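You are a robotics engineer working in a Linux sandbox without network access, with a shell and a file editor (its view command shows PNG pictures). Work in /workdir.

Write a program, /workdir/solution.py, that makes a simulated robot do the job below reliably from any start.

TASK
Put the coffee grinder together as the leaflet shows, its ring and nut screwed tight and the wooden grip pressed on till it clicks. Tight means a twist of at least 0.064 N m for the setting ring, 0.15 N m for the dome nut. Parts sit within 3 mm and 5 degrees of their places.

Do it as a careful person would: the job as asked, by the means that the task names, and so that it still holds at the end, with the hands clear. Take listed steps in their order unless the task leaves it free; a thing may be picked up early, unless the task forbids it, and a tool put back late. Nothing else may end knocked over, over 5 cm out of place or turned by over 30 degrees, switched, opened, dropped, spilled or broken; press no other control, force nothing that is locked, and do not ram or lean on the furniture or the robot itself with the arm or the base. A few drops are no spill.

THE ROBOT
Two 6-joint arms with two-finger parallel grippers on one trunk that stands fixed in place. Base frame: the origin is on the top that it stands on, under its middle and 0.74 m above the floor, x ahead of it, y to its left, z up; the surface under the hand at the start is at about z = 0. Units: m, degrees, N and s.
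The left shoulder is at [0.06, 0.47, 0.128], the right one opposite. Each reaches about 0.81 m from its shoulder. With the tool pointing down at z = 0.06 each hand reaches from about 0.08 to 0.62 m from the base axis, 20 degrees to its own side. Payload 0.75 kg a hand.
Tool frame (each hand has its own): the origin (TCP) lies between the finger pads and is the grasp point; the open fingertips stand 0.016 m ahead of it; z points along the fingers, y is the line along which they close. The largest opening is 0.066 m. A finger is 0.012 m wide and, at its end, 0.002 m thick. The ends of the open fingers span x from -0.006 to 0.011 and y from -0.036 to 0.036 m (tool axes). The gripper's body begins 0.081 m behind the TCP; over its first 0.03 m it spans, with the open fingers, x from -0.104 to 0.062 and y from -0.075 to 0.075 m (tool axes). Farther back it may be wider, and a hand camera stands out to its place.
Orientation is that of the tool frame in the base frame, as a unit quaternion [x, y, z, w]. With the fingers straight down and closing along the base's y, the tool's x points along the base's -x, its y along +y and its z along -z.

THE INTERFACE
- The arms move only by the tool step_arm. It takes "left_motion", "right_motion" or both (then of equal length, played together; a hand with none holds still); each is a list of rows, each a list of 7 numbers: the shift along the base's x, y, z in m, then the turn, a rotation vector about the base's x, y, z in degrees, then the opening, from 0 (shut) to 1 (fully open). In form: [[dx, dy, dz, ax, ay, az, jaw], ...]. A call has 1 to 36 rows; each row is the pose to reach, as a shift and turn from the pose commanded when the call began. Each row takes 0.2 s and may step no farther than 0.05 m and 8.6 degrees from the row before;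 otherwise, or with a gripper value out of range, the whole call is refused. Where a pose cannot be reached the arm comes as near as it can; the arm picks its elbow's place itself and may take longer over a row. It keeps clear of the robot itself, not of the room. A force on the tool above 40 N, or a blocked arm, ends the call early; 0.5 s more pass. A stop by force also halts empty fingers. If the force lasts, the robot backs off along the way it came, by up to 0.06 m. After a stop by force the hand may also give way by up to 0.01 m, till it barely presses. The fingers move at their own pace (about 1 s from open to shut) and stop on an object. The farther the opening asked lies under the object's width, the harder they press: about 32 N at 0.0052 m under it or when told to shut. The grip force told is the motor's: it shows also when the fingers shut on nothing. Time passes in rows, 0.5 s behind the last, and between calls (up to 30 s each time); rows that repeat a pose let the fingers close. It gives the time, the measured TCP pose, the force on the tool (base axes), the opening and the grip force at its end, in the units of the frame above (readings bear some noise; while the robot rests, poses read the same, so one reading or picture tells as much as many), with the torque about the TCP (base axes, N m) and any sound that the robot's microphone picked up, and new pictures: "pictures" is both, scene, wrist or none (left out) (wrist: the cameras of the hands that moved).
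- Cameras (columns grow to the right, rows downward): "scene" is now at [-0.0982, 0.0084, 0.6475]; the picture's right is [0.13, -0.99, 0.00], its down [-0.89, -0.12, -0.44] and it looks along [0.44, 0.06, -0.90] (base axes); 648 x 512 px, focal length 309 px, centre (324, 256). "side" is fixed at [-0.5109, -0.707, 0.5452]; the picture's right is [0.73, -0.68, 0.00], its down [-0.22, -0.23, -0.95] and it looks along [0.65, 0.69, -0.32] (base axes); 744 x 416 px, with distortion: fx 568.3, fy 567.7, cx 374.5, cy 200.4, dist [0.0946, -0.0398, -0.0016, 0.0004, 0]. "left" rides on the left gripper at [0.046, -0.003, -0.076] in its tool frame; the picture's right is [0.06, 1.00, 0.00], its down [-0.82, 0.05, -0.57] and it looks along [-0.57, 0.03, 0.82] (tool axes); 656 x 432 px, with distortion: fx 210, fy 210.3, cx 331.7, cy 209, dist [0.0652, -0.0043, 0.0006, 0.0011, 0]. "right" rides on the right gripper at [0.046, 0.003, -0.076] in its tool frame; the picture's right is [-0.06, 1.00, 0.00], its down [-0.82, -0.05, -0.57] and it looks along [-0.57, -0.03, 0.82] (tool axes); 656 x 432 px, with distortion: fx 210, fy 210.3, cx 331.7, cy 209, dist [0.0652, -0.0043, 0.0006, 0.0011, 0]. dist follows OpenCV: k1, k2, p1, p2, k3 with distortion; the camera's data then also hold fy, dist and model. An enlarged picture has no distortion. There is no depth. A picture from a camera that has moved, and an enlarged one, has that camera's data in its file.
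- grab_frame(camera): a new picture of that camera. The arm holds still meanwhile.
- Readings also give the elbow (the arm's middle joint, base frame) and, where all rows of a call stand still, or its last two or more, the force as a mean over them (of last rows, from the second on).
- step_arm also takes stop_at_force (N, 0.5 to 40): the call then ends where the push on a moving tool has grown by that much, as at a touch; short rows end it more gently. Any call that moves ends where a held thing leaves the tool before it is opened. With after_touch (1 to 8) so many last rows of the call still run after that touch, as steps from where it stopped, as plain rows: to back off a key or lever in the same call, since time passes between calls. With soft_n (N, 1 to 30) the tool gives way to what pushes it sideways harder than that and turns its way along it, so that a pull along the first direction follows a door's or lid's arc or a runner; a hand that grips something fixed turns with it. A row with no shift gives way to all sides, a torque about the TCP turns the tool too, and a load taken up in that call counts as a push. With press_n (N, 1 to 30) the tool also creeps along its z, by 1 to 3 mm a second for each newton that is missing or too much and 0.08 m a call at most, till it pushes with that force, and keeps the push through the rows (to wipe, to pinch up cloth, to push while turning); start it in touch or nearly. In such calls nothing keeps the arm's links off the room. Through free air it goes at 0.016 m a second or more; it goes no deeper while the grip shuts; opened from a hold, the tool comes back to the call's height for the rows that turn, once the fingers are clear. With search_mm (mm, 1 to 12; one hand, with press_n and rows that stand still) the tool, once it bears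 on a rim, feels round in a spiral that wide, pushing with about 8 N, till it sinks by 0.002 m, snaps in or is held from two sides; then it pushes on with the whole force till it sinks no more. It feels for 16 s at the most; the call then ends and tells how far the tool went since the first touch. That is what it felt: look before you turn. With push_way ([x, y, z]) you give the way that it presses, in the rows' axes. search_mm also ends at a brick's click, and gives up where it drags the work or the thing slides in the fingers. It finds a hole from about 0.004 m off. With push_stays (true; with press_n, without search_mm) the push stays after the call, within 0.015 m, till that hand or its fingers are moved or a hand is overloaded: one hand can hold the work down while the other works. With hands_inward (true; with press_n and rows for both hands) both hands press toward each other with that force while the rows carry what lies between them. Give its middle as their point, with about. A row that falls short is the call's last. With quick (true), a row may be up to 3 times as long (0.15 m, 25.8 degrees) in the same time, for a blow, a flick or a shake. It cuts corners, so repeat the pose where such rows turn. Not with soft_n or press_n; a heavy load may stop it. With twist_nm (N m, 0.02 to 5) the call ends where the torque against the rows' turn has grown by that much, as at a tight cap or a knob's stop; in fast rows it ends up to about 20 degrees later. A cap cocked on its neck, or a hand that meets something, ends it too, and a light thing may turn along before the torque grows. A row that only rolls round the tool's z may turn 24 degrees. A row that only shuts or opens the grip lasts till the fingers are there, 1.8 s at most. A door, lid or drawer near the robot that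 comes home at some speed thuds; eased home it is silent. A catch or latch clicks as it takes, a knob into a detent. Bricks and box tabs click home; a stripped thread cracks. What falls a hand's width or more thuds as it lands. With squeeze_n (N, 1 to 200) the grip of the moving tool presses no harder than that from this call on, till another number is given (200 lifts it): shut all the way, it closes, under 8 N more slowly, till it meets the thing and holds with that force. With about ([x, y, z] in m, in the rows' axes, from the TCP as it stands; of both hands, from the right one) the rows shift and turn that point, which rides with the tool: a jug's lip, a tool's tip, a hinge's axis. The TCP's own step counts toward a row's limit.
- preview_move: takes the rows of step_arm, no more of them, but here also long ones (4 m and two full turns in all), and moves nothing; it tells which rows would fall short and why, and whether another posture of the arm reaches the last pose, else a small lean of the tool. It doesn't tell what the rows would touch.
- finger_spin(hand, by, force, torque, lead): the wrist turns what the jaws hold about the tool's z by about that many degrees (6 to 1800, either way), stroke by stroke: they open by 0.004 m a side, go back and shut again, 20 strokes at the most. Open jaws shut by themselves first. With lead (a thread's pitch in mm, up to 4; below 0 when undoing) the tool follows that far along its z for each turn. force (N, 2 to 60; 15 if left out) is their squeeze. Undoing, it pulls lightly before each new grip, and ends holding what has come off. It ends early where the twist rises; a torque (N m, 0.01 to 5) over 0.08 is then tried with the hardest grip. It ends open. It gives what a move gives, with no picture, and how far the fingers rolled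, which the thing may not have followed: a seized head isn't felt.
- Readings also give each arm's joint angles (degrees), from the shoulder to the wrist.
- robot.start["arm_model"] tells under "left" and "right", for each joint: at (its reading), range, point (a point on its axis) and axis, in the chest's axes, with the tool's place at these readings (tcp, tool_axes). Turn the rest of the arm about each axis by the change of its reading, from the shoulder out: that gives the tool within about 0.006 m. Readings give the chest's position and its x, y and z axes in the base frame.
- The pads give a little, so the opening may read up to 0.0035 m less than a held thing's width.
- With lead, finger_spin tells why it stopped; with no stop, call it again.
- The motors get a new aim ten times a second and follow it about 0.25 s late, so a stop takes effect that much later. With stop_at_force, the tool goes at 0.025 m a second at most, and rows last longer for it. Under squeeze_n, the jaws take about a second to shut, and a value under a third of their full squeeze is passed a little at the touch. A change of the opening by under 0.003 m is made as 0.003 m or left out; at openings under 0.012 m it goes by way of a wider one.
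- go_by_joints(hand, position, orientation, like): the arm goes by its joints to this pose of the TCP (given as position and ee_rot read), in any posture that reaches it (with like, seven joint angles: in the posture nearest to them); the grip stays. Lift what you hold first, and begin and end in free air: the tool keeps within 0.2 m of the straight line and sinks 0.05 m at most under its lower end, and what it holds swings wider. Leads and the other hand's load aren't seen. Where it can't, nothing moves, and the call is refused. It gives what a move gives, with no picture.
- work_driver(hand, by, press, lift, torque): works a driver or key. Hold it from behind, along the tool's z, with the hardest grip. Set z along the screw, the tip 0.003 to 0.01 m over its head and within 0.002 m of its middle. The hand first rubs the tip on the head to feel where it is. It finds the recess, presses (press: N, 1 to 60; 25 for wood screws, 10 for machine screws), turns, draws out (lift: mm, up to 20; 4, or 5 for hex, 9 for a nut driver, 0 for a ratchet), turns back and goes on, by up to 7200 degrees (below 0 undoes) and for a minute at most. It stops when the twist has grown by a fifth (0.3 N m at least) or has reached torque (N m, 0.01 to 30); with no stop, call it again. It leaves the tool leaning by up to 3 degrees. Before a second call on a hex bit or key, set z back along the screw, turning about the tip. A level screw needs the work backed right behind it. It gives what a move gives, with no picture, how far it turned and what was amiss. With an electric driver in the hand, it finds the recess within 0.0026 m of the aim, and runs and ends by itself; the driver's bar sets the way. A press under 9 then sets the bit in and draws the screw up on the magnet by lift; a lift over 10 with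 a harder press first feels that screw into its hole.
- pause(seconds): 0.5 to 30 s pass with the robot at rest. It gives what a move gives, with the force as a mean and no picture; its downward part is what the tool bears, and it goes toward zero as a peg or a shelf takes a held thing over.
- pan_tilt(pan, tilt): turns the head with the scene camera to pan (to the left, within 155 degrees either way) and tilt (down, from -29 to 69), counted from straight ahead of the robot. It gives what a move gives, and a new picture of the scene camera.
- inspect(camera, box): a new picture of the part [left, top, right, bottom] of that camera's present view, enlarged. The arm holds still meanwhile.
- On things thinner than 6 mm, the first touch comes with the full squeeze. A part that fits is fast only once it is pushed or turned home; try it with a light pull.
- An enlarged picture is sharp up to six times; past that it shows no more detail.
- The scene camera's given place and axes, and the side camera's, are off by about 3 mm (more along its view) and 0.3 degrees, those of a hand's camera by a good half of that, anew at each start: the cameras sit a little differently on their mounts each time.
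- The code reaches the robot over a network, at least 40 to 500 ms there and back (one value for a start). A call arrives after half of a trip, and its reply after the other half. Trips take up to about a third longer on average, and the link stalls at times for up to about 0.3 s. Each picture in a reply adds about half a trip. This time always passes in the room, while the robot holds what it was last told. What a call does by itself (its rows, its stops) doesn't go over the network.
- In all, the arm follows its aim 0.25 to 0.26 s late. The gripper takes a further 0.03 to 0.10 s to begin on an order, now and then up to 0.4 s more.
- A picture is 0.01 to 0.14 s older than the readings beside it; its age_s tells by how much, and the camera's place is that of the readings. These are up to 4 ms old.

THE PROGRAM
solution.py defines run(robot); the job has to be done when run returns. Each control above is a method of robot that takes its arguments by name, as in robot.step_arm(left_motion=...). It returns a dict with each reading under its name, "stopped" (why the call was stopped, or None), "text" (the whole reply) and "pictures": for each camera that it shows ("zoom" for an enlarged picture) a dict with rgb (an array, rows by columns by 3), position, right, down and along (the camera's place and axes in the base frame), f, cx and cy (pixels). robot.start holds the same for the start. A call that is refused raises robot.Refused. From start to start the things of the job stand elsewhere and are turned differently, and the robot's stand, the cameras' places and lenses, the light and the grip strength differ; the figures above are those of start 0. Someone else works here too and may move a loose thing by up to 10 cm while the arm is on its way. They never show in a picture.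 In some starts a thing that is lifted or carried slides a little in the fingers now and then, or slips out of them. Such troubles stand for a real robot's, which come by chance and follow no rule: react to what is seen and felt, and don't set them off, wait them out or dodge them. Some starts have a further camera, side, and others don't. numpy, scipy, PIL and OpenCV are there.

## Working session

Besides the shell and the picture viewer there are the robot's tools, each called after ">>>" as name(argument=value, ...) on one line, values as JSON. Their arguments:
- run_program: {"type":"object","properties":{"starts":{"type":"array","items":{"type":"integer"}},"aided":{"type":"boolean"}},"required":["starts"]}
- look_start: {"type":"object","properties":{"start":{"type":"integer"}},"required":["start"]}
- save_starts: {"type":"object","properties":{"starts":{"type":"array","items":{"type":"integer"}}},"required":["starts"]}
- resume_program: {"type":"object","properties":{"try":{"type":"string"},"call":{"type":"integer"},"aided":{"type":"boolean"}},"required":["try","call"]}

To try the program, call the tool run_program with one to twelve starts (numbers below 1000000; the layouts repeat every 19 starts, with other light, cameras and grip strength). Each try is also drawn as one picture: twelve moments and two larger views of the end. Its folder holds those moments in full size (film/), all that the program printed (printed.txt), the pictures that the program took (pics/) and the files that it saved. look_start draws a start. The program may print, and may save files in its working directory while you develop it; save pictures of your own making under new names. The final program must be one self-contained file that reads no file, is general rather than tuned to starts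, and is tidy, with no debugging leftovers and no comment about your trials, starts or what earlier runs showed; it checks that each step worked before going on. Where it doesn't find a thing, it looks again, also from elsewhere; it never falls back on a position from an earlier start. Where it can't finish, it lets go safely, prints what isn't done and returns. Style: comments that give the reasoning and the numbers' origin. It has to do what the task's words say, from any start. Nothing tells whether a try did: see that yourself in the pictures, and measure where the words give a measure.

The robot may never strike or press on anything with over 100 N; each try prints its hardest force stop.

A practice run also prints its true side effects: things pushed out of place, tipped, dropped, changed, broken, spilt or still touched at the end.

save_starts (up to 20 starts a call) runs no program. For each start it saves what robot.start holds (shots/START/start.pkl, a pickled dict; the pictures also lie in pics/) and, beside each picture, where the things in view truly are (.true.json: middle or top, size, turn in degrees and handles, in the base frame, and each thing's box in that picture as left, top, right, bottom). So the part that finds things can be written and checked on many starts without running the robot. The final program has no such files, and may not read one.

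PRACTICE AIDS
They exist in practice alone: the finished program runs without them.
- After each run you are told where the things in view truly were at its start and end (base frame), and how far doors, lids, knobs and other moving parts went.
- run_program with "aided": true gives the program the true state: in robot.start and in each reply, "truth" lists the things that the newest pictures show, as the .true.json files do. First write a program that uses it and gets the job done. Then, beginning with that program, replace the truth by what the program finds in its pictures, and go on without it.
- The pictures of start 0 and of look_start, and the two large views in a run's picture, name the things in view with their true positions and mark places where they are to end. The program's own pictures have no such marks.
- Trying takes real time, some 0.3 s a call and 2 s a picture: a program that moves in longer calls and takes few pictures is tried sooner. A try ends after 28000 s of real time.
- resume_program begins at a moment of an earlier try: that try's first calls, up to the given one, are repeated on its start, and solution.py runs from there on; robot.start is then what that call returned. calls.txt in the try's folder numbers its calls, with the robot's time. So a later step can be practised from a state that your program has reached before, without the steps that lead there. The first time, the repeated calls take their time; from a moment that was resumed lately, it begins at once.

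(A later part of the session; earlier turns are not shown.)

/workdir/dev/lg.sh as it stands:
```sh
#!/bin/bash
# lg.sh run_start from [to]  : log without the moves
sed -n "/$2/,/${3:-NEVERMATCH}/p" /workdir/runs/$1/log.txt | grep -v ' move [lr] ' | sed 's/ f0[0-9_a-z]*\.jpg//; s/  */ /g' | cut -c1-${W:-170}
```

>>> run_program(starts=[57,58,59,60,61,62,6,64,65,66,67,35], aided=true)

```text
start 57: the program ran to its end; ended at 2067 s after 1295 calls; force stops 0; side effects: none; picture: runs/028_start57/film.png
truly, at the start (base frame, m): grinder body middle [0.351, 0.108, 0.049], turned -63.0 degrees; grounds drawer middle [0.215, 0.287, 0.02], turned 30.0 degrees; ring burr middle [0.082, 0.331, 0.012], turned -63.0 degrees; burr shaft middle [0.332, -0.161, 0.075], turned -104.0 degrees; spring middle [0.458, -0.105, 0.012], turned 55.0 degrees; copper hopper middle [0.408, 0.33, 0.03], turned -23.0 degrees; star washer middle [0.287, -0.093, 0.02], turned -104.0 degrees; spacer middle [0.526, 0.054, 0.007], turned -111.0 degrees; crank middle [0.15, -0.034, 0.013], turned -118.0 degrees; setting ring middle [0.411, 0.229, 0.007], turned 106.0 degrees; dome nut middle [0.22, 0.182, 0.01], turned 87.0 degrees; wooden grip middle [0.179, 0.1, 0.018], turned 140.0 degrees; parts board middle [0.26, -0.118, 0.015], turned -104.0 degrees; grinder leaflet middle [0.593, 0.327, 0.133], turned -88.0 degrees; leaf pane middle [0.335, -0.407, 0.046], turned -90.0 degrees; amber pane middle [0.42, -0.407, 0.046], turned -90.0 degrees
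truly, at the end (base frame, m): grinder body middle [0.318, 0.069, 0.049], turned 178.0 degrees; grounds drawer middle [0.319, 0.087, 0.032], turned 177.0 degrees; ring burr middle [0.318, 0.069, 0.087], turned -3.0 degrees; burr shaft middle [0.318, 0.069, 0.121], turned -89.0 degrees; spring middle [0.319, 0.068, 0.11], turned 101.0 degrees; copper hopper middle [0.333, 0.277, 0.031], turned -136.0 degrees; star washer middle [0.287, -0.094, 0.02], turned -104.0 degrees; spacer middle [0.526, 0.054, 0.007], turned -111.0 degrees; crank middle [0.15, -0.034, 0.013], turned -118.0 degrees; setting ring middle [0.411, 0.229, 0.007], turned 106.0 degrees; dome nut middle [0.22, 0.182, 0.01], turned 87.0 degrees; wooden grip middle [0.179, 0.1, 0.018], turned 140.0 degrees; parts board middle [0.26, -0.118, 0.015], turned -104.0 degrees; blue pane middle [0.25, -0.407, 0.046], turned -90.0 degrees; leaf pane middle [0.335, -0.407, 0.046], turned -90.0 degrees; amber pane middle [0.42, -0.407, 0.046], turned -90.0 degrees
truly, parts that move: hall door handle turns from 0 (shut) to 40 (open) degrees: -0 at the start, -0 to -0 on the way, -0 at the end
Trouble: the grounds drawer has slipped out of the fingers.
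Trouble: the left hand met something over the ring burr.
Trouble: the copper hopper has slipped out of the fingers.
Trouble: the copper hopper cannot be found.
Trouble: the copper hopper cannot be found.
Trouble: the copper hopper cannot be found.
Trouble: the copper hopper cannot be found.
Trouble: the copper hopper cannot be found.
Trouble: the copper hopper cannot be found.
Trouble: the copper hopper cannot be found.
FAILED Trouble('the copper hopper cannot be found')
calls 1295 real 2978

start 58: the program ran to its end; ended at 1932 s after 812 calls; force stops 0; side effects: none; picture: runs/028_start58/film.png
truly, at the start (base frame, m): grinder body middle [0.327, 0.189, 0.049], turned 117.0 degrees; grounds drawer middle [0.121, 0.075, 0.02], turned -103.0 degrees; ring burr middle [0.229, 0.522, 0.012], turned -5.0 degrees; burr shaft middle [0.422, -0.164, 0.075], turned -88.0 degrees; spring middle [0.492, -0.149, 0.012], turned 31.0 degrees; copper hopper middle [0.409, 0.399, 0.03], turned -21.0 degrees; star washer middle [0.36, -0.112, 0.02], turned -88.0 degrees; spacer middle [0.465, 0.231, 0.007], turned -154.0 degrees; crank middle [0.305, -0.219, 0.013], turned 11.0 degrees; setting ring middle [0.182, -0.012, 0.007], turned 6.0 degrees; dome nut middle [0.464, 0.005, 0.01], turned -117.0 degrees; wooden grip middle [0.432, 0.07, 0.018], turned 54.0 degrees; parts board middle [0.341, -0.142, 0.015], turned -88.0 degrees; leaf pane middle [0.335, -0.407, 0.046], turned -90.0 degrees; blue pane middle [0.25, -0.407, 0.046], turned -90.0 degrees; amber pane middle [0.42, -0.407, 0.046], turned -90.0 degrees
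truly, at the end (base frame, m): grinder body middle [0.304, 0.05, 0.049], turned 157.0 degrees; grounds drawer middle [0.311, 0.067, 0.032], turned 157.0 degrees; ring burr middle [0.305, 0.049, 0.087], turned -22.0 degrees; burr shaft middle [0.304, 0.05, 0.121], turned -75.0 degrees; spring middle [0.304, 0.05, 0.11], turned 61.0 degrees; copper hopper middle [0.304, 0.05, 0.119], turned -23.0 degrees; star washer middle [0.304, 0.05, 0.154], turned -112.0 degrees; spacer middle [0.304, 0.05, 0.163], turned 29.0 degrees; crank middle [0.265, 0.034, 0.182], turned -158.0 degrees; setting ring middle [0.304, 0.05, 0.146], turned -28.0 degrees; dome nut middle [0.304, 0.05, 0.187], turned 112.0 degrees; wooden grip middle [0.254, -0.018, 0.018], turned 102.0 degrees; tulip pane middle [0.25, -0.493, 0.046], turned -90.0 degrees; amber pane middle [0.335, -0.493, 0.046], turned -90.0 degrees; blue pane middle [0.42, -0.493, 0.046], turned -90.0 degrees; blue pane middle [0.25, -0.407, 0.046], turned -90.0 degrees
truly, parts that move: hall door handle turns from 0 (shut) to 40 (open) degrees: -0 at the start, -0 to -0 on the way, -0 at the end
Trouble: the crank has slipped out of the fingers.
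Trouble: the right hand cannot go straight there.
Trouble: the wooden grip has turned in the fingers.
Trouble: the wooden grip did not stay where it was put.
Trouble: the wooden grip is not on its seat.
Trouble: neither hand can move the wooden grip.
Trouble: neither hand can move the wooden grip.
Trouble: neither hand can move the wooden grip.
Trouble: neither hand can move the wooden grip.
Trouble: neither hand can move the wooden grip.
FAILED Trouble('neither hand can move the wooden grip')
calls 812 real 3889

start 59: the program ran to its end; ended at 386 s after 405 calls; force stops 0; side effects: none; picture: runs/028_start59/film.png
truly, at the start (base frame, m): grinder body middle [0.285, 0.039, 0.049], turned -51.0 degrees; grounds drawer middle [0.173, 0.339, 0.02], turned 84.0 degrees; ring burr middle [0.135, 0.228, 0.012], turned -114.0 degrees; burr shaft middle [0.34, -0.168, 0.075], turned -92.0 degrees; spring middle [0.117, -0.134, 0.012], turned 17.0 degrees; copper hopper middle [0.317, 0.341, 0.03], turned -46.0 degrees; star washer middle [0.283, -0.111, 0.02], turned -92.0 degrees; spacer middle [0.402, 0.051, 0.007], turned -140.0 degrees; crank middle [0.464, -0.191, 0.013], turned 113.0 degrees; setting ring middle [0.055, -0.103, 0.007], turned -17.0 degrees; dome nut middle [0.352, -0.26, 0.01], turned 24.0 degrees; wooden grip middle [0.134, -0.015, 0.018], turned 153.0 degrees; amber pane middle [0.37, -0.457, 0.046], turned -90.0 degrees; blue pane middle [0.37, -0.543, 0.046], turned -90.0 degrees; window leaflet middle [0.559, -0.49, 0.133], turned -90.0 degrees; leaf pane middle [0.285, -0.457, 0.046], turned -90.0 degrees
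truly, at the end (base frame, m): grinder body middle [0.285, 0.039, 0.049], turned -51.0 degrees; grounds drawer middle [0.173, 0.339, 0.02], turned 84.0 degrees; ring burr middle [0.135, 0.228, 0.012], turned -114.0 degrees; burr shaft middle [0.34, -0.168, 0.075], turned -92.0 degrees; spring middle [0.117, -0.134, 0.012], turned 17.0 degrees; copper hopper middle [0.317, 0.341, 0.03], turned -46.0 degrees; star washer middle [0.283, -0.111, 0.02], turned -92.0 degrees; spacer middle [0.402, 0.051, 0.007], turned -140.0 degrees; crank middle [0.464, -0.191, 0.013], turned 113.0 degrees; setting ring middle [0.055, -0.103, 0.007], turned -17.0 degrees; dome nut middle [0.352, -0.26, 0.01], turned 24.0 degrees; wooden grip middle [0.134, -0.015, 0.018], turned 153.0 degrees; parts board middle [0.262, -0.14, 0.015], turned -92.0 degrees; tulip pane middle [0.2, -0.543, 0.046], turned -90.0 degrees; amber pane middle [0.285, -0.543, 0.046], turned -90.0 degrees; blue pane middle [0.37, -0.543, 0.046], turned -90.0 degrees
truly, parts that move: hall door handle turns from 0 (shut) to 40 (open) degrees: -0 at the start, -0 to -0 on the way, -0 at the end
Trouble: the grinder body is not where it was.
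Trouble: the grinder body is not where it was.
Trouble: the grinder body is not where it was.
Trouble: the grinder body is not where it was.
Trouble: the grinder body is not where it was.
Trouble: the grinder body is not where it was.
Trouble: the grinder body is not where it was.
Trouble: the grinder body is not where it was.
FAILED Trouble('the grinder body is not where it was')
calls 405 real 743

start 60: the program ran to its end; ended at 1306 s after 707 calls; force stops 0; side effects: none; picture: runs/028_start60/film.png
truly, at the start (base frame, m): grinder body middle [0.216, 0.126, 0.049], turned -86.0 degrees; grounds drawer middle [0.154, 0.274, 0.02], turned -70.0 degrees; ring burr middle [0.019, 0.301, 0.012], turned -138.0 degrees; burr shaft middle [0.243, -0.251, 0.075], turned -96.0 degrees; spring middle [0.358, -0.155, 0.012], turned 144.0 degrees; copper hopper middle [0.353, 0.216, 0.03], turned 6.0 degrees; star washer middle [0.189, -0.19, 0.02], turned -96.0 degrees; spacer middle [0.08, 0.033, 0.007], turned -161.0 degrees; crank middle [0.461, -0.201, 0.013], turned 4.0 degrees; setting ring middle [0.341, 0.044, 0.007], turned 52.0 degrees; dome nut middle [0.129, 0.003, 0.01], turned -83.0 degrees; wooden grip middle [0.254, -0.027, 0.018], turned 82.0 degrees; parts board middle [0.166, -0.217, 0.015], turned -96.0 degrees; grinder leaflet middle [0.559, 0.29, 0.133], turned -90.0 degrees; leaf pane middle [0.285, -0.457, 0.046], turned -90.0 degrees; amber pane middle [0.37, -0.457, 0.046], turned -90.0 degrees
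truly, at the end (base frame, m): grinder body middle [0.217, 0.111, 0.049], turned -169.0 degrees; grounds drawer middle [0.214, 0.129, 0.032], turned -169.0 degrees; ring burr middle [0.217, 0.111, 0.087], turned 11.0 degrees; burr shaft middle [0.217, 0.111, 0.121], turned -173.0 degrees; spring middle [0.217, 0.11, 0.11], turned 71.0 degrees; copper hopper middle [0.218, 0.111, 0.119], turned -169.0 degrees; star washer middle [0.218, 0.111, 0.154], turned -124.0 degrees; spacer middle [0.218, 0.11, 0.163], turned 156.0 degrees; crank middle [0.176, 0.1, 0.182], turned -166.0 degrees; setting ring middle [0.218, 0.111, 0.146], turned 48.0 degrees; dome nut middle [0.217, 0.11, 0.187], turned 88.0 degrees; wooden grip middle [0.134, 0.09, 0.196], turned -34.0 degrees; tulip pane middle [0.2, -0.543, 0.046], turned -90.0 degrees; amber pane middle [0.285, -0.543, 0.046], turned -90.0 degrees; blue pane middle [0.37, -0.543, 0.046], turned -90.0 degrees; blue pane middle [0.2, -0.457, 0.046], turned -90.0 degrees
truly, parts that move: hall door handle turns from 0 (shut) to 40 (open) degrees: -0 at the start, -0 to -0 on the way, -0 at the end
Trouble: the left hand met something over the ring burr.
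calls 707 real 2644

start 61: the program ran to its end; ended at 1297 s after 736 calls; force stops 0; side effects: none; picture: runs/028_start61/film.png
truly, at the start (base frame, m): grinder body middle [0.366, 0.14, 0.049], turned -82.0 degrees; grounds drawer middle [0.238, 0.354, 0.02], turned 108.0 degrees; ring burr middle [0.234, 0.466, 0.012], turned 167.0 degrees; burr shaft middle [0.366, -0.239, 0.075], turned -115.0 degrees; spring middle [0.414, 0.035, 0.012], turned 124.0 degrees; copper hopper middle [0.415, 0.359, 0.03], turned -146.0 degrees; star washer middle [0.335, -0.164, 0.02], turned -115.0 degrees; spacer middle [0.22, 0.071, 0.007], turned 37.0 degrees; crank middle [0.214, 0.006, 0.013], turned -169.0 degrees; setting ring middle [0.191, 0.172, 0.007], turned 123.0 degrees; dome nut middle [0.474, 0.056, 0.01], turned -1.0 degrees; wooden grip middle [0.476, -0.05, 0.018], turned 4.0 degrees; parts board middle [0.304, -0.182, 0.015], turned -115.0 degrees; grinder leaflet middle [0.603, 0.331, 0.133], turned -92.0 degrees; blue pane middle [0.25, -0.407, 0.046], turned -90.0 degrees; leaf pane middle [0.335, -0.407, 0.046], turned -90.0 degrees
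truly, at the end (base frame, m): grinder body middle [0.277, 0.047, 0.049], turned 178.0 degrees; grounds drawer middle [0.277, 0.065, 0.032], turned 178.0 degrees; ring burr middle [0.276, 0.047, 0.087], turned 178.0 degrees; burr shaft middle [0.276, 0.047, 0.121], turned 172.0 degrees; spring middle [0.277, 0.047, 0.11], turned 50.0 degrees; copper hopper middle [0.277, 0.047, 0.119], turned -2.0 degrees; star washer middle [0.277, 0.047, 0.154], turned -92.0 degrees; spacer middle [0.276, 0.046, 0.163], turned 49.0 degrees; crank middle [0.234, 0.047, 0.182], turned 179.0 degrees; setting ring middle [0.277, 0.047, 0.146], turned 154.0 degrees; dome nut middle [0.276, 0.046, 0.187], turned 134.0 degrees; wooden grip middle [0.191, 0.048, 0.196], turned -69.0 degrees; tulip pane middle [0.25, -0.493, 0.046], turned -90.0 degrees; amber pane middle [0.335, -0.493, 0.046], turned -90.0 degrees; blue pane middle [0.42, -0.493, 0.046], turned -90.0 degrees; blue pane middle [0.25, -0.407, 0.046], turned -90.0 degrees
truly, parts that move: hall door handle turns from 0 (shut) to 40 (open) degrees: -0 at the start, -0 to -0 on the way, -0 at the end
Trouble: the left hand was stopped on its way.
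calls 736 real 2469

start 62: the program ran to its end; ended at 1410 s after 691 calls; force stops 0; side effects: none; picture: runs/028_start62/film.png
truly, at the start (base frame, m): grinder body middle [0.315, 0.027, 0.049], turned -7.0 degrees; grounds drawer middle [0.255, 0.175, 0.02], turned -109.0 degrees; ring burr middle [0.202, 0.527, 0.012], turned 38.0 degrees; burr shaft middle [0.359, -0.153, 0.075], turned -84.0 degrees; spring middle [0.175, -0.125, 0.02], turned -174.0 degrees; copper hopper middle [0.326, 0.373, 0.03], turned -89.0 degrees; star washer middle [0.293, -0.105, 0.02], turned -84.0 degrees; spacer middle [0.127, -0.091, 0.007], turned -171.0 degrees; crank middle [0.452, -0.084, 0.013], turned 146.0 degrees; setting ring middle [0.481, 0.003, 0.007], turned 91.0 degrees; dome nut middle [0.148, 0.205, 0.01], turned -3.0 degrees; wooden grip middle [0.063, 0.095, 0.018], turned -81.0 degrees; parts board middle [0.277, -0.137, 0.015], turned -84.0 degrees; grinder leaflet middle [0.528, 0.249, 0.133], turned -92.0 degrees; leaf pane middle [0.285, -0.407, 0.046], turned -90.0 degrees; amber pane middle [0.37, -0.407, 0.046], turned -90.0 degrees
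truly, at the end (base frame, m): grinder body middle [0.257, 0.028, 0.049], turned -150.0 degrees; grounds drawer middle [0.248, 0.044, 0.032], turned -150.0 degrees; ring burr middle [0.257, 0.027, 0.087], turned 30.0 degrees; burr shaft middle [0.257, 0.027, 0.121], turned -154.0 degrees; spring middle [0.257, 0.027, 0.11], turned 82.0 degrees; copper hopper middle [0.257, 0.027, 0.119], turned 30.0 degrees; star washer middle [0.258, 0.027, 0.154], turned -61.0 degrees; spacer middle [0.258, 0.027, 0.163], turned 96.0 degrees; crank middle [0.22, 0.007, 0.182], turned -152.0 degrees; setting ring middle [0.257, 0.027, 0.146], turned 136.0 degrees; dome nut middle [0.257, 0.027, 0.187], turned -117.0 degrees; wooden grip middle [0.182, -0.013, 0.196], turned -65.0 degrees; tulip pane middle [0.2, -0.493, 0.046], turned -90.0 degrees; amber pane middle [0.285, -0.493, 0.046], turned -90.0 degrees; blue pane middle [0.37, -0.493, 0.046], turned -90.0 degrees; blue pane middle [0.2, -0.407, 0.046], turned -90.0 degrees
truly, parts that move: hall door handle turns from 0 (shut) to 40 (open) degrees: -0 at the start, -0 to -0 on the way, -0 at the end
calls 691 real 2737

start 6: the program ran to its end; ended at 1358 s after 783 calls; force stops 0; side effects: none; picture: runs/028_start6/film.png
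truly, at the start (base frame, m): grinder body middle [0.267, 0.018, 0.049], turned -100.0 degrees; grounds drawer middle [0.285, 0.328, 0.02], turned 107.0 degrees; ring burr middle [0.429, 0.253, 0.012], turned -69.0 degrees; burr shaft middle [0.415, -0.275, 0.075], turned -90.0 degrees; spring middle [0.196, -0.172, 0.012], turned 51.0 degrees; copper hopper middle [0.318, 0.171, 0.03], turned 76.0 degrees; star washer middle [0.355, -0.22, 0.02], turned -90.0 degrees; spacer middle [0.394, -0.061, 0.007], turned 173.0 degrees; crank middle [0.308, -0.352, 0.013], turned 14.0 degrees; setting ring middle [0.179, 0.26, 0.007], turned 90.0 degrees; dome nut middle [0.348, -0.089, 0.01], turned 86.0 degrees; wooden grip middle [0.13, -0.159, 0.018], turned 75.0 degrees; parts board middle [0.335, -0.25, 0.015], turned -90.0 degrees; grinder leaflet middle [0.598, 0.2, 0.133], turned -86.0 degrees; leaf pane middle [0.335, -0.507, 0.046], turned -90.0 degrees; blue pane middle [0.25, -0.507, 0.046], turned -90.0 degrees
truly, at the end (base frame, m): grinder body middle [0.235, 0.034, 0.049], turned -160.0 degrees; grounds drawer middle [0.229, 0.052, 0.032], turned -160.0 degrees; ring burr middle [0.235, 0.034, 0.087], turned 20.0 degrees; burr shaft middle [0.235, 0.034, 0.121], turned -167.0 degrees; spring middle [0.234, 0.034, 0.11], turned -36.0 degrees; copper hopper middle [0.235, 0.034, 0.119], turned -160.0 degrees; star washer middle [0.235, 0.034, 0.154], turned -27.0 degrees; spacer middle [0.235, 0.033, 0.163], turned -171.0 degrees; crank middle [0.195, 0.019, 0.182], turned -161.0 degrees; setting ring middle [0.235, 0.034, 0.146], turned 73.0 degrees; dome nut middle [0.234, 0.033, 0.187], turned -26.0 degrees; wooden grip middle [0.154, 0.005, 0.196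], turned -61.0 degrees; tulip pane middle [0.25, -0.593, 0.046], turned -90.0 degrees; amber pane middle [0.335, -0.593, 0.046], turned -90.0 degrees; blue pane middle [0.25, -0.507, 0.046], turned -90.0 degrees; leaf pane middle [0.335, -0.507, 0.046], turned -90.0 degrees
truly, parts that move: hall door turns from 0 (shut) to 100 (open) degrees: 69 at the start, 69 to 69 on the way, 69 at the end
Trouble: the ring burr does not go down onto its seat.
calls 783 real 2751

start 64: the program ran to its end; ended at 1296 s after 696 calls; force stops 0; side effects: none; picture: runs/028_start64/film.png
truly, at the start (base frame, m): grinder body middle [0.264, 0.134, 0.049], turned -19.0 degrees; grounds drawer middle [0.191, 0.281, 0.02], turned -105.0 degrees; ring burr middle [0.223, 0.455, 0.012], turned -177.0 degrees; burr shaft middle [0.496, -0.16, 0.075], turned -127.0 degrees; spring middle [0.283, 0.017, 0.012], turned 116.0 degrees; copper hopper middle [0.422, 0.289, 0.03], turned -32.0 degrees; star washer middle [0.481, -0.08, 0.02], turned -127.0 degrees; spacer middle [0.384, 0.068, 0.007], turned 165.0 degrees; crank middle [0.391, -0.117, 0.021], turned 66.0 degrees; setting ring middle [0.392, 0.186, 0.007], turned -143.0 degrees; dome nut middle [0.087, 0.062, 0.01], turned 144.0 degrees; wooden grip middle [0.402, -0.311, 0.018], turned -150.0 degrees; parts board middle [0.447, -0.092, 0.015], turned -127.0 degrees; leaf pane middle [0.335, -0.407, 0.046], turned -90.0 degrees; amber pane middle [0.42, -0.407, 0.046], turned -90.0 degrees; blue pane middle [0.25, -0.407, 0.046], turned -90.0 degrees
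truly, at the end (base frame, m): grinder body middle [0.264, 0.134, 0.049], turned -19.0 degrees; grounds drawer middle [0.258, 0.117, 0.032], turned -19.0 degrees; ring burr middle [0.264, 0.134, 0.087], turned 161.0 degrees; burr shaft middle [0.264, 0.134, 0.121], turned 62.0 degrees; spring middle [0.264, 0.135, 0.11], turned -160.0 degrees; copper hopper middle [0.264, 0.135, 0.119], turned -19.0 degrees; star washer middle [0.264, 0.135, 0.154], turned -108.0 degrees; spacer middle [0.264, 0.135, 0.163], turned 139.0 degrees; crank middle [0.304, 0.12, 0.182], turned -20.0 degrees; setting ring middle [0.264, 0.135, 0.146], turned 109.0 degrees; dome nut middle [0.265, 0.135, 0.188], turned -70.0 degrees; wooden grip middle [0.345, 0.106, 0.196], turned 85.0 degrees; tulip pane middle [0.25, -0.493, 0.046], turned -90.0 degrees; amber pane middle [0.335, -0.493, 0.046], turned -90.0 degrees; blue pane middle [0.42, -0.493, 0.046], turned -90.0 degrees; blue pane middle [0.25, -0.407, 0.046], turned -90.0 degrees
truly, parts that move: hall door handle turns from 0 (shut) to 40 (open) degrees: -0 at the start, -0 to -0 on the way, -0 at the end
Trouble: the left hand does not reach there.
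calls 696 real 2391

start 65: the program ran to its end; ended at 218 s after 213 calls; force stops 0; side effects: none; picture: runs/028_start65/film.png
truly, at the start (base frame, m): grinder body middle [0.332, 0.085, 0.049], turned -15.0 degrees; grounds drawer middle [0.247, 0.241, 0.02], turned -38.0 degrees; ring burr middle [0.296, 0.491, 0.012], turned 13.0 degrees; burr shaft middle [0.335, -0.133, 0.075], turned -95.0 degrees; spring middle [0.414, -0.058, 0.012], turned -155.0 degrees; copper hopper middle [0.42, 0.346, 0.03], turned -3.0 degrees; star washer middle [0.28, -0.073, 0.02], turned -95.0 degrees; spacer middle [0.073, -0.101, 0.007], turned 90.0 degrees; crank middle [0.159, 0.117, 0.013], turned 20.0 degrees; setting ring middle [0.416, -0.17, 0.007], turned -145.0 degrees; dome nut middle [0.272, -0.205, 0.01], turned 149.0 degrees; wooden grip middle [0.382, 0.22, 0.018], turned -129.0 degrees; parts board middle [0.257, -0.102, 0.015], turned -95.0 degrees; leaf pane middle [0.335, -0.407, 0.046], turned -90.0 degrees; blue pane middle [0.25, -0.407, 0.046], turned -90.0 degrees; amber pane middle [0.42, -0.407, 0.046], turned -90.0 degrees
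truly, at the end (base frame, m): grinder body middle [0.332, 0.085, 0.049], turned -15.0 degrees; grounds drawer middle [0.247, 0.241, 0.02], turned -38.0 degrees; ring burr middle [0.296, 0.491, 0.012], turned 13.0 degrees; burr shaft middle [0.335, -0.133, 0.075], turned -95.0 degrees; spring middle [0.414, -0.058, 0.012], turned -155.0 degrees; copper hopper middle [0.42, 0.346, 0.03], turned -3.0 degrees; star washer middle [0.28, -0.073, 0.02], turned -95.0 degrees; spacer middle [0.073, -0.101, 0.007], turned 90.0 degrees; crank middle [0.159, 0.117, 0.013], turned 20.0 degrees; setting ring middle [0.416, -0.17, 0.007], turned -145.0 degrees; dome nut middle [0.272, -0.205, 0.01], turned 149.0 degrees; wooden grip middle [0.382, 0.22, 0.018], turned -129.0 degrees; parts board middle [0.257, -0.102, 0.015], turned -95.0 degrees; tulip pane middle [0.25, -0.493, 0.046], turned -90.0 degrees; amber pane middle [0.335, -0.493, 0.046], turned -90.0 degrees; blue pane middle [0.42, -0.493, 0.046], turned -90.0 degrees
Trouble: the grinder body is not where it was.
Trouble: the grinder body is not where it was.
Trouble: the grinder body is not where it was.
Trouble: the grinder body is not where it was.
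Trouble: the grinder body is not where it was.
Trouble: the grinder body is not where it was.
Trouble: the grinder body is not where it was.
Trouble: the grinder body is not where it was.
FAILED Trouble('the grinder body is not where it was')
calls 213 real 373

start 66: the program ran to its end; ended at 1355 s after 682 calls; force stops 0; side effects: none; picture: runs/028_start66/film.png
truly, at the start (base frame, m): grinder body middle [0.319, 0.083, 0.049], turned -84.0 degrees; grounds drawer middle [0.235, 0.255, 0.02], turned 89.0 degrees; ring burr middle [0.157, 0.339, 0.012], turned 128.0 degrees; burr shaft middle [0.429, -0.164, 0.075], turned -85.0 degrees; spring middle [0.423, -0.014, 0.012], turned 125.0 degrees; copper hopper middle [0.425, 0.223, 0.03], turned -98.0 degrees; star washer middle [0.365, -0.114, 0.02], turned -85.0 degrees; spacer middle [0.376, -0.278, 0.007], turned -4.0 degrees; crank middle [0.186, -0.018, 0.013], turned -172.0 degrees; setting ring middle [0.503, 0.007, 0.007], turned 44.0 degrees; dome nut middle [0.333, -0.284, 0.01], turned -7.0 degrees; wooden grip middle [0.28, -0.026, 0.018], turned 52.0 degrees; parts board middle [0.348, -0.145, 0.015], turned -85.0 degrees; leaf pane middle [0.335, -0.407, 0.046], turned -90.0 degrees; blue pane middle [0.25, -0.407, 0.046], turned -90.0 degrees; amber pane middle [0.42, -0.407, 0.046], turned -90.0 degrees
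truly, at the end (base frame, m): grinder body middle [0.335, 0.088, 0.049], turned -147.0 degrees; grounds drawer middle [0.325, 0.104, 0.032], turned -147.0 degrees; ring burr middle [0.335, 0.088, 0.087], turned -147.0 degrees; burr shaft middle [0.335, 0.088, 0.121], turned -155.0 degrees; spring middle [0.335, 0.088, 0.11], turned 45.0 degrees; copper hopper middle [0.336, 0.088, 0.119], turned 33.0 degrees; star washer middle [0.336, 0.088, 0.154], turned -58.0 degrees; spacer middle [0.336, 0.088, 0.163], turned 58.0 degrees; crank middle [0.3, 0.065, 0.182], turned -147.0 degrees; setting ring middle [0.336, 0.088, 0.146], turned 62.0 degrees; dome nut middle [0.335, 0.087, 0.187], turned -102.0 degrees; wooden grip middle [0.263, 0.041, 0.196], turned -95.0 degrees; tulip pane middle [0.25, -0.493, 0.046], turned -90.0 degrees; amber pane middle [0.335, -0.493, 0.046], turned -90.0 degrees; blue pane middle [0.42, -0.493, 0.046], turned -90.0 degrees; blue pane middle [0.25, -0.407, 0.046], turned -90.0 degrees
truly, parts that move: hall door handle turns from 0 (shut) to 40 (open) degrees: -0 at the start, -0 to -0 on the way, -0 at the end
Trouble: the copper hopper is not where it was.
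calls 682 real 2698

start 67: the program ran to its end; ended at 1355 s after 728 calls; force stops 0; side effects: none; picture: runs/028_start67/film.png
truly, at the start (base frame, m): grinder body middle [0.145, 0.236, 0.049], turned 68.0 degrees; grounds drawer middle [0.412, 0.136, 0.02], turned 128.0 degrees; ring burr middle [0.319, 0.561, 0.012], turned 0.0 degrees; burr shaft middle [0.394, -0.078, 0.075], turned -89.0 degrees; spring middle [0.373, 0.281, 0.012], turned -115.0 degrees; copper hopper middle [0.389, 0.404, 0.03], turned 145.0 degrees; star washer middle [0.333, -0.024, 0.02], turned -89.0 degrees; spacer middle [0.418, 0.035, 0.007], turned -163.0 degrees; crank middle [0.274, 0.075, 0.013], turned 118.0 degrees; setting ring middle [0.312, 0.253, 0.007], turned 175.0 degrees; dome nut middle [0.181, 0.11, 0.01], turned 19.0 degrees; wooden grip middle [0.267, -0.186, 0.018], turned -35.0 degrees; amber pane middle [0.335, -0.393, 0.046], turned -90.0 degrees; tulip pane middle [0.25, -0.393, 0.046], turned -90.0 degrees; blue pane middle [0.42, -0.393, 0.046], turned -90.0 degrees; leaf pane middle [0.335, -0.307, 0.046], turned -90.0 degrees
truly, at the end (base frame, m): grinder body middle [0.22, 0.087, 0.049], turned 68.0 degrees; grounds drawer middle [0.237, 0.08, 0.032], turned 68.0 degrees; ring burr middle [0.22, 0.088, 0.087], turned -111.0 degrees; burr shaft middle [0.22, 0.088, 0.121], turned 61.0 degrees; spring middle [0.219, 0.088, 0.11], turned 10.0 degrees; copper hopper middle [0.22, 0.088, 0.119], turned 68.0 degrees; star washer middle [0.22, 0.088, 0.154], turned -156.0 degrees; spacer middle [0.22, 0.088, 0.163], turned 177.0 degrees; crank middle [0.236, 0.127, 0.182], turned 68.0 degrees; setting ring middle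 [0.22, 0.088, 0.146], turned 149.0 degrees; dome nut middle [0.22, 0.088, 0.187], turned 158.0 degrees; wooden grip middle [0.252, 0.167, 0.195], turned 85.0 degrees; tulip pane middle [0.25, -0.393, 0.046], turned -90.0 degrees; amber pane middle [0.335, -0.393, 0.046], turned -90.0 degrees; blue pane middle [0.42, -0.393, 0.046], turned -90.0 degrees
calls 728 real 2589

start 35: the program ran to its end; ended at 1174 s after 653 calls; force stops 0; side effects: none; picture: runs/028_start35/film.png
truly, at the start (base frame, m): grinder body middle [0.201, -0.012, 0.049], turned 126.0 degrees; grounds drawer middle [0.361, 0.254, 0.02], turned -6.0 degrees; ring burr middle [0.144, 0.231, 0.012], turned 45.0 degrees; burr shaft middle [0.511, -0.099, 0.075], turned -62.0 degrees; spring middle [0.353, -0.353, 0.012], turned 171.0 degrees; copper hopper middle [0.403, 0.083, 0.03], turned 58.0 degrees; star washer middle [0.433, -0.079, 0.02], turned -62.0 degrees; spacer middle [0.424, -0.326, 0.007], turned 47.0 degrees; crank middle [0.332, -0.229, 0.017], turned 88.0 degrees; setting ring middle [0.239, 0.181, 0.007], turned 14.0 degrees; dome nut middle [0.477, -0.278, 0.01], turned 26.0 degrees; wooden grip middle [0.192, -0.266, 0.018], turned -45.0 degrees; parts board middle [0.429, -0.115, 0.015], turned -62.0 degrees; grinder leaflet middle [0.596, 0.244, 0.133], turned -88.0 degrees; leaf pane middle [0.335, -0.507, 0.046], turned -90.0 degrees; blue pane middle [0.25, -0.507, 0.046], turned -90.0 degrees
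truly, at the end (base frame, m): grinder body middle [0.212, -0.067, 0.049], turned 126.0 degrees; grounds drawer middle [0.227, -0.057, 0.032], turned 126.0 degrees; ring burr middle [0.213, -0.068, 0.087], turned 126.0 degrees; burr shaft middle [0.212, -0.067, 0.121], turned 27.0 degrees; spring middle [0.213, -0.067, 0.11], turned -75.0 degrees; copper hopper middle [0.213, -0.067, 0.119], turned 126.0 degrees; star washer middle [0.213, -0.067, 0.154], turned -9.0 degrees; spacer middle [0.213, -0.067, 0.163], turned 0.0 degrees; crank middle [0.187, -0.033, 0.182], turned 126.0 degrees; setting ring middle [0.213, -0.067, 0.146], turned -27.0 degrees; dome nut middle [0.212, -0.066, 0.187], turned 160.0 degrees; wooden grip middle [0.162, 0.002, 0.196], turned 44.0 degrees; tulip pane middle [0.25, -0.593, 0.046], turned -90.0 degrees; amber pane middle [0.335, -0.593, 0.046], turned -90.0 degrees; blue pane middle [0.25, -0.507, 0.046], turned -90.0 degrees; leaf pane middle [0.335, -0.507, 0.046], turned -90.0 degrees
truly, parts that move: hall door turns from 0 (shut) to 100 (open) degrees: 69 at the start, 69 to 69 on the way, 69 at the end; hall door handle turns from 0 (shut) to 40 (open) degrees: -0 at the start, -0 to -0 on the way, -0 at the end
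calls 653 real 2388
```

```bash
cd /workdir/dev; W=150 ./lg.sh 028_start65 '===== prepare' | grep -v 'fit scene' | head -14; W=150 ./lg.sh 028_start59 '=====' | grep -v 'fit scene' | head -30
```

```text
[59|37] ===== prepare
[62|47] fit left grinder body 0.65 chi 2 sd 9.1 d [ 1.3 2. -4.2] [-0.3 -0.3 -0.2]
[64|51] fit left grinder body 0.19 chi 50 sd 1.3 d [ 0.3 -7.1 -2.7] [ 1.5 -0.6 0.4]
[64|51] -- back_off
[66|60] -- survey
[84|61] grinder body: believed [329.4 82.2 -0.1] yaw 164.5 lean 0.0 | true(84) [332. 85. 0.] yaw -15.0 tilt 0 top 0.098
[84|61] -- put_down
[87|75] fit left grinder body 0.63 chi 2 sd 0.6 d [-0.7 0.2 -0.3] [ 0.1 -0.2 -0.2]
[87|75] -- back_off
[89|84] -- survey
[105|85] grinder body: believed [329.5 82.2 -0.1] yaw 164.5 lean 0.1 | true(105) [332. 85. 0.] yaw -15.0 tilt 0 top 0.098
[105|85] -- put_down
[108|99] fit left grinder body 0.59 chi 2 sd 0.6 d [-0.8 0.3 -0.2] [ 0. -0.2 -0.2]
[108|99] -- back_off
[2|0] ===== survey
[2|0] -- survey
[68|51] fit right spring 0.87 chi 2 sd 29.0 d [24.7 23.4 -7.7] [-0.8 3.4 2.5]
[69|51] fit right spring 0.32 chi 0 sd 29.0 d [0.6 0.3 0.2] [-0.3 -0.9 0.6]
[73|57] fit right spring 1.00 chi 2 sd 28.2 d [-18. 4.6 -3.7] [ 0.5 -2.4 -2.1]
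[74|57] fit right spring 0.26 chi 0 sd 28.2 d [ 0.1 -0.1 -2.1] [ 0.1 0.2 -1.3]
[93|75] fit left spring 0.57 chi 5 sd 34.3 d [-63.9 13. 4.9] [-0.6 -3.8 3.1]
[93|75] fit left spring 0.63 chi 4 sd 35.2 d [-59.8 -1.2 8.6] [ 0.6 -3.5 2.3]
[97|75] fit left spring 0.72 chi 4 sd 35.2 d [-59.7 -1.1 9.7] [ 0.7 -3.5 2.8]
[97|75] grinder body: believed [274.9 41.2 -0.1] yaw 129.2 lean 0.1 | true(97) [285. 39. 0.] yaw -51.0 tilt 0 top 0.098
[97|75] copper hopper: believed [305.4 344.4 0. ] yaw 134.0 lean 0.1 | true(97) [317. 341. 0.] yaw -46.0 tilt 0 top 0.06
[97|75] grounds drawer: believed [161. 341.6 0.1] yaw 84.2 lean 0.1 | true(97) [173. 339. 0.] yaw 84.0 tilt 0 top 0.04
[97|75] ring burr: believed [122.5 230.1 0. ] yaw 66.3 lean 0.0 | true(97) [135. 228. 0.] yaw -114.0 tilt 0 top 0.024
[97|75] spacer: believed [ 109. -134.8 -0. ] yaw 0.1 lean 0.0 | true(85) [402. 51. 0.] yaw -140.0 tilt 0 top 0.013
[97|75] spring: believed [ 464.9 -303. -0. ] yaw 0.8 lean 0.0 | true(97) [ 117. -134. 0.] yaw 17.0 tilt 0 top 0.024
[97|75] checkpoint 01 real 168
[97|75] ===== prepare
[99|81] fit left grinder body 0.56 chi 19 sd 9.0 d [16.1 7.9 3.4] [ 0.5 -0.5 -1.6]
[99|81] -- back_off
[101|91] -- survey
[173|148] fit left spring 0.91 chi 1 sd 7.5 d [-1.5 0.2 5.6] [1.1 0.2 1.5]
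[173|148] fit left spring 0.90 chi 1 sd 7.6 d [-4.3 5.8 4.1] [ 2.6 -0.1 -0.8]
[174|148] fit left spring 0.92 chi 1 sd 7.5 d [-1.8 0.2 6.4] [0.9 0.5 0.9]
[174|148] grinder body: believed [274.9 41.1 -0.1] yaw 129.2 lean 0.0 | true(174) [285. 39. 0.] yaw -51.0 tilt 0 top 0.098
[174|148] copper hopper: believed [305.4 344.2 0. ] yaw 134.0 lean 0.1 | true(174) [317. 341. 0.] yaw -46.0 tilt 0 top 0.06
[174|148] grounds drawer: believed [161. 341.4 0.1] yaw 84.3 lean 0.1 | true(174) [173. 339. 0.] yaw 84.0 tilt 0 top 0.04
[174|148] ring burr: believed [122.5 229.9 0.1] yaw 66.4 lean 0.0 | true(174) [135. 228. 0.] yaw -114.0 tilt 0 top 0.024
[174|148] spacer: believed [ 109.2 -135.5 -0. ] yaw 0.4 lean 0.0 | true(174) [402. 51. 0.] yaw -140.0 tilt 0 top 0.013
[174|148] spring: believed [ 145.7 -134.7 5.5] yaw -0.7 lean 1.3 | true(174) [ 117. -134. 0.] yaw 17.0 tilt 0 top 0.024
[174|148] -- put_down
```

```bash
cd /workdir/dev; wc -l src/*; ls; ls ../runs | tail -30
```

```text
    99 src/10_geo.py
   275 src/20_vis.py
   134 src/30_parts.py
    74 src/40_belief.py
   298 src/50_arm.py
   238 src/60_cell.py
   241 src/70_hands.py
   246 src/75_find.py
   124 src/78_room.py
   468 src/80_steps.py
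    88 src/90_run.py
  2285 total
a1.py
a4.py
a5.py
a6.py
a7.py
all.py
an3.py
build.py
col.py
d1.txt
d2.txt
d3.py
d4.py
d5.py
data.py
dry.py
e1.py
e2.py
e3.py
e4.py
e5.py
e6.py
ed.py
ffit.py
ft.py
geo.py
hooks.py
kin1.py
kin2.pkl
kin2.py
kin3.py
lay.py
lg.sh
mos.py
nfit.py
parts0.py
sfit.py
sh.py
src
src_old_1
src_old_2
src_old_3
t1.py
v1.py
v2.py
vis.py
x1.py
x2.py
x3.py
x4.py
xl2.py
xl4.py
xlib.py
y1.py
y2.py
y3.py
024_start16
024_start2
024_start4
025_start1
025_start2
025_start4
026_start1
026_start2
027_start38
027_start40
027_start43
027_start45
027_start47
027_start48
027_start50
027_start53
027_start54
027_start56
028_start35
028_start57
028_start58
028_start59
028_start6
028_start60
028_start61
028_start62
028_start64
028_start65
028_start66
028_start67
```

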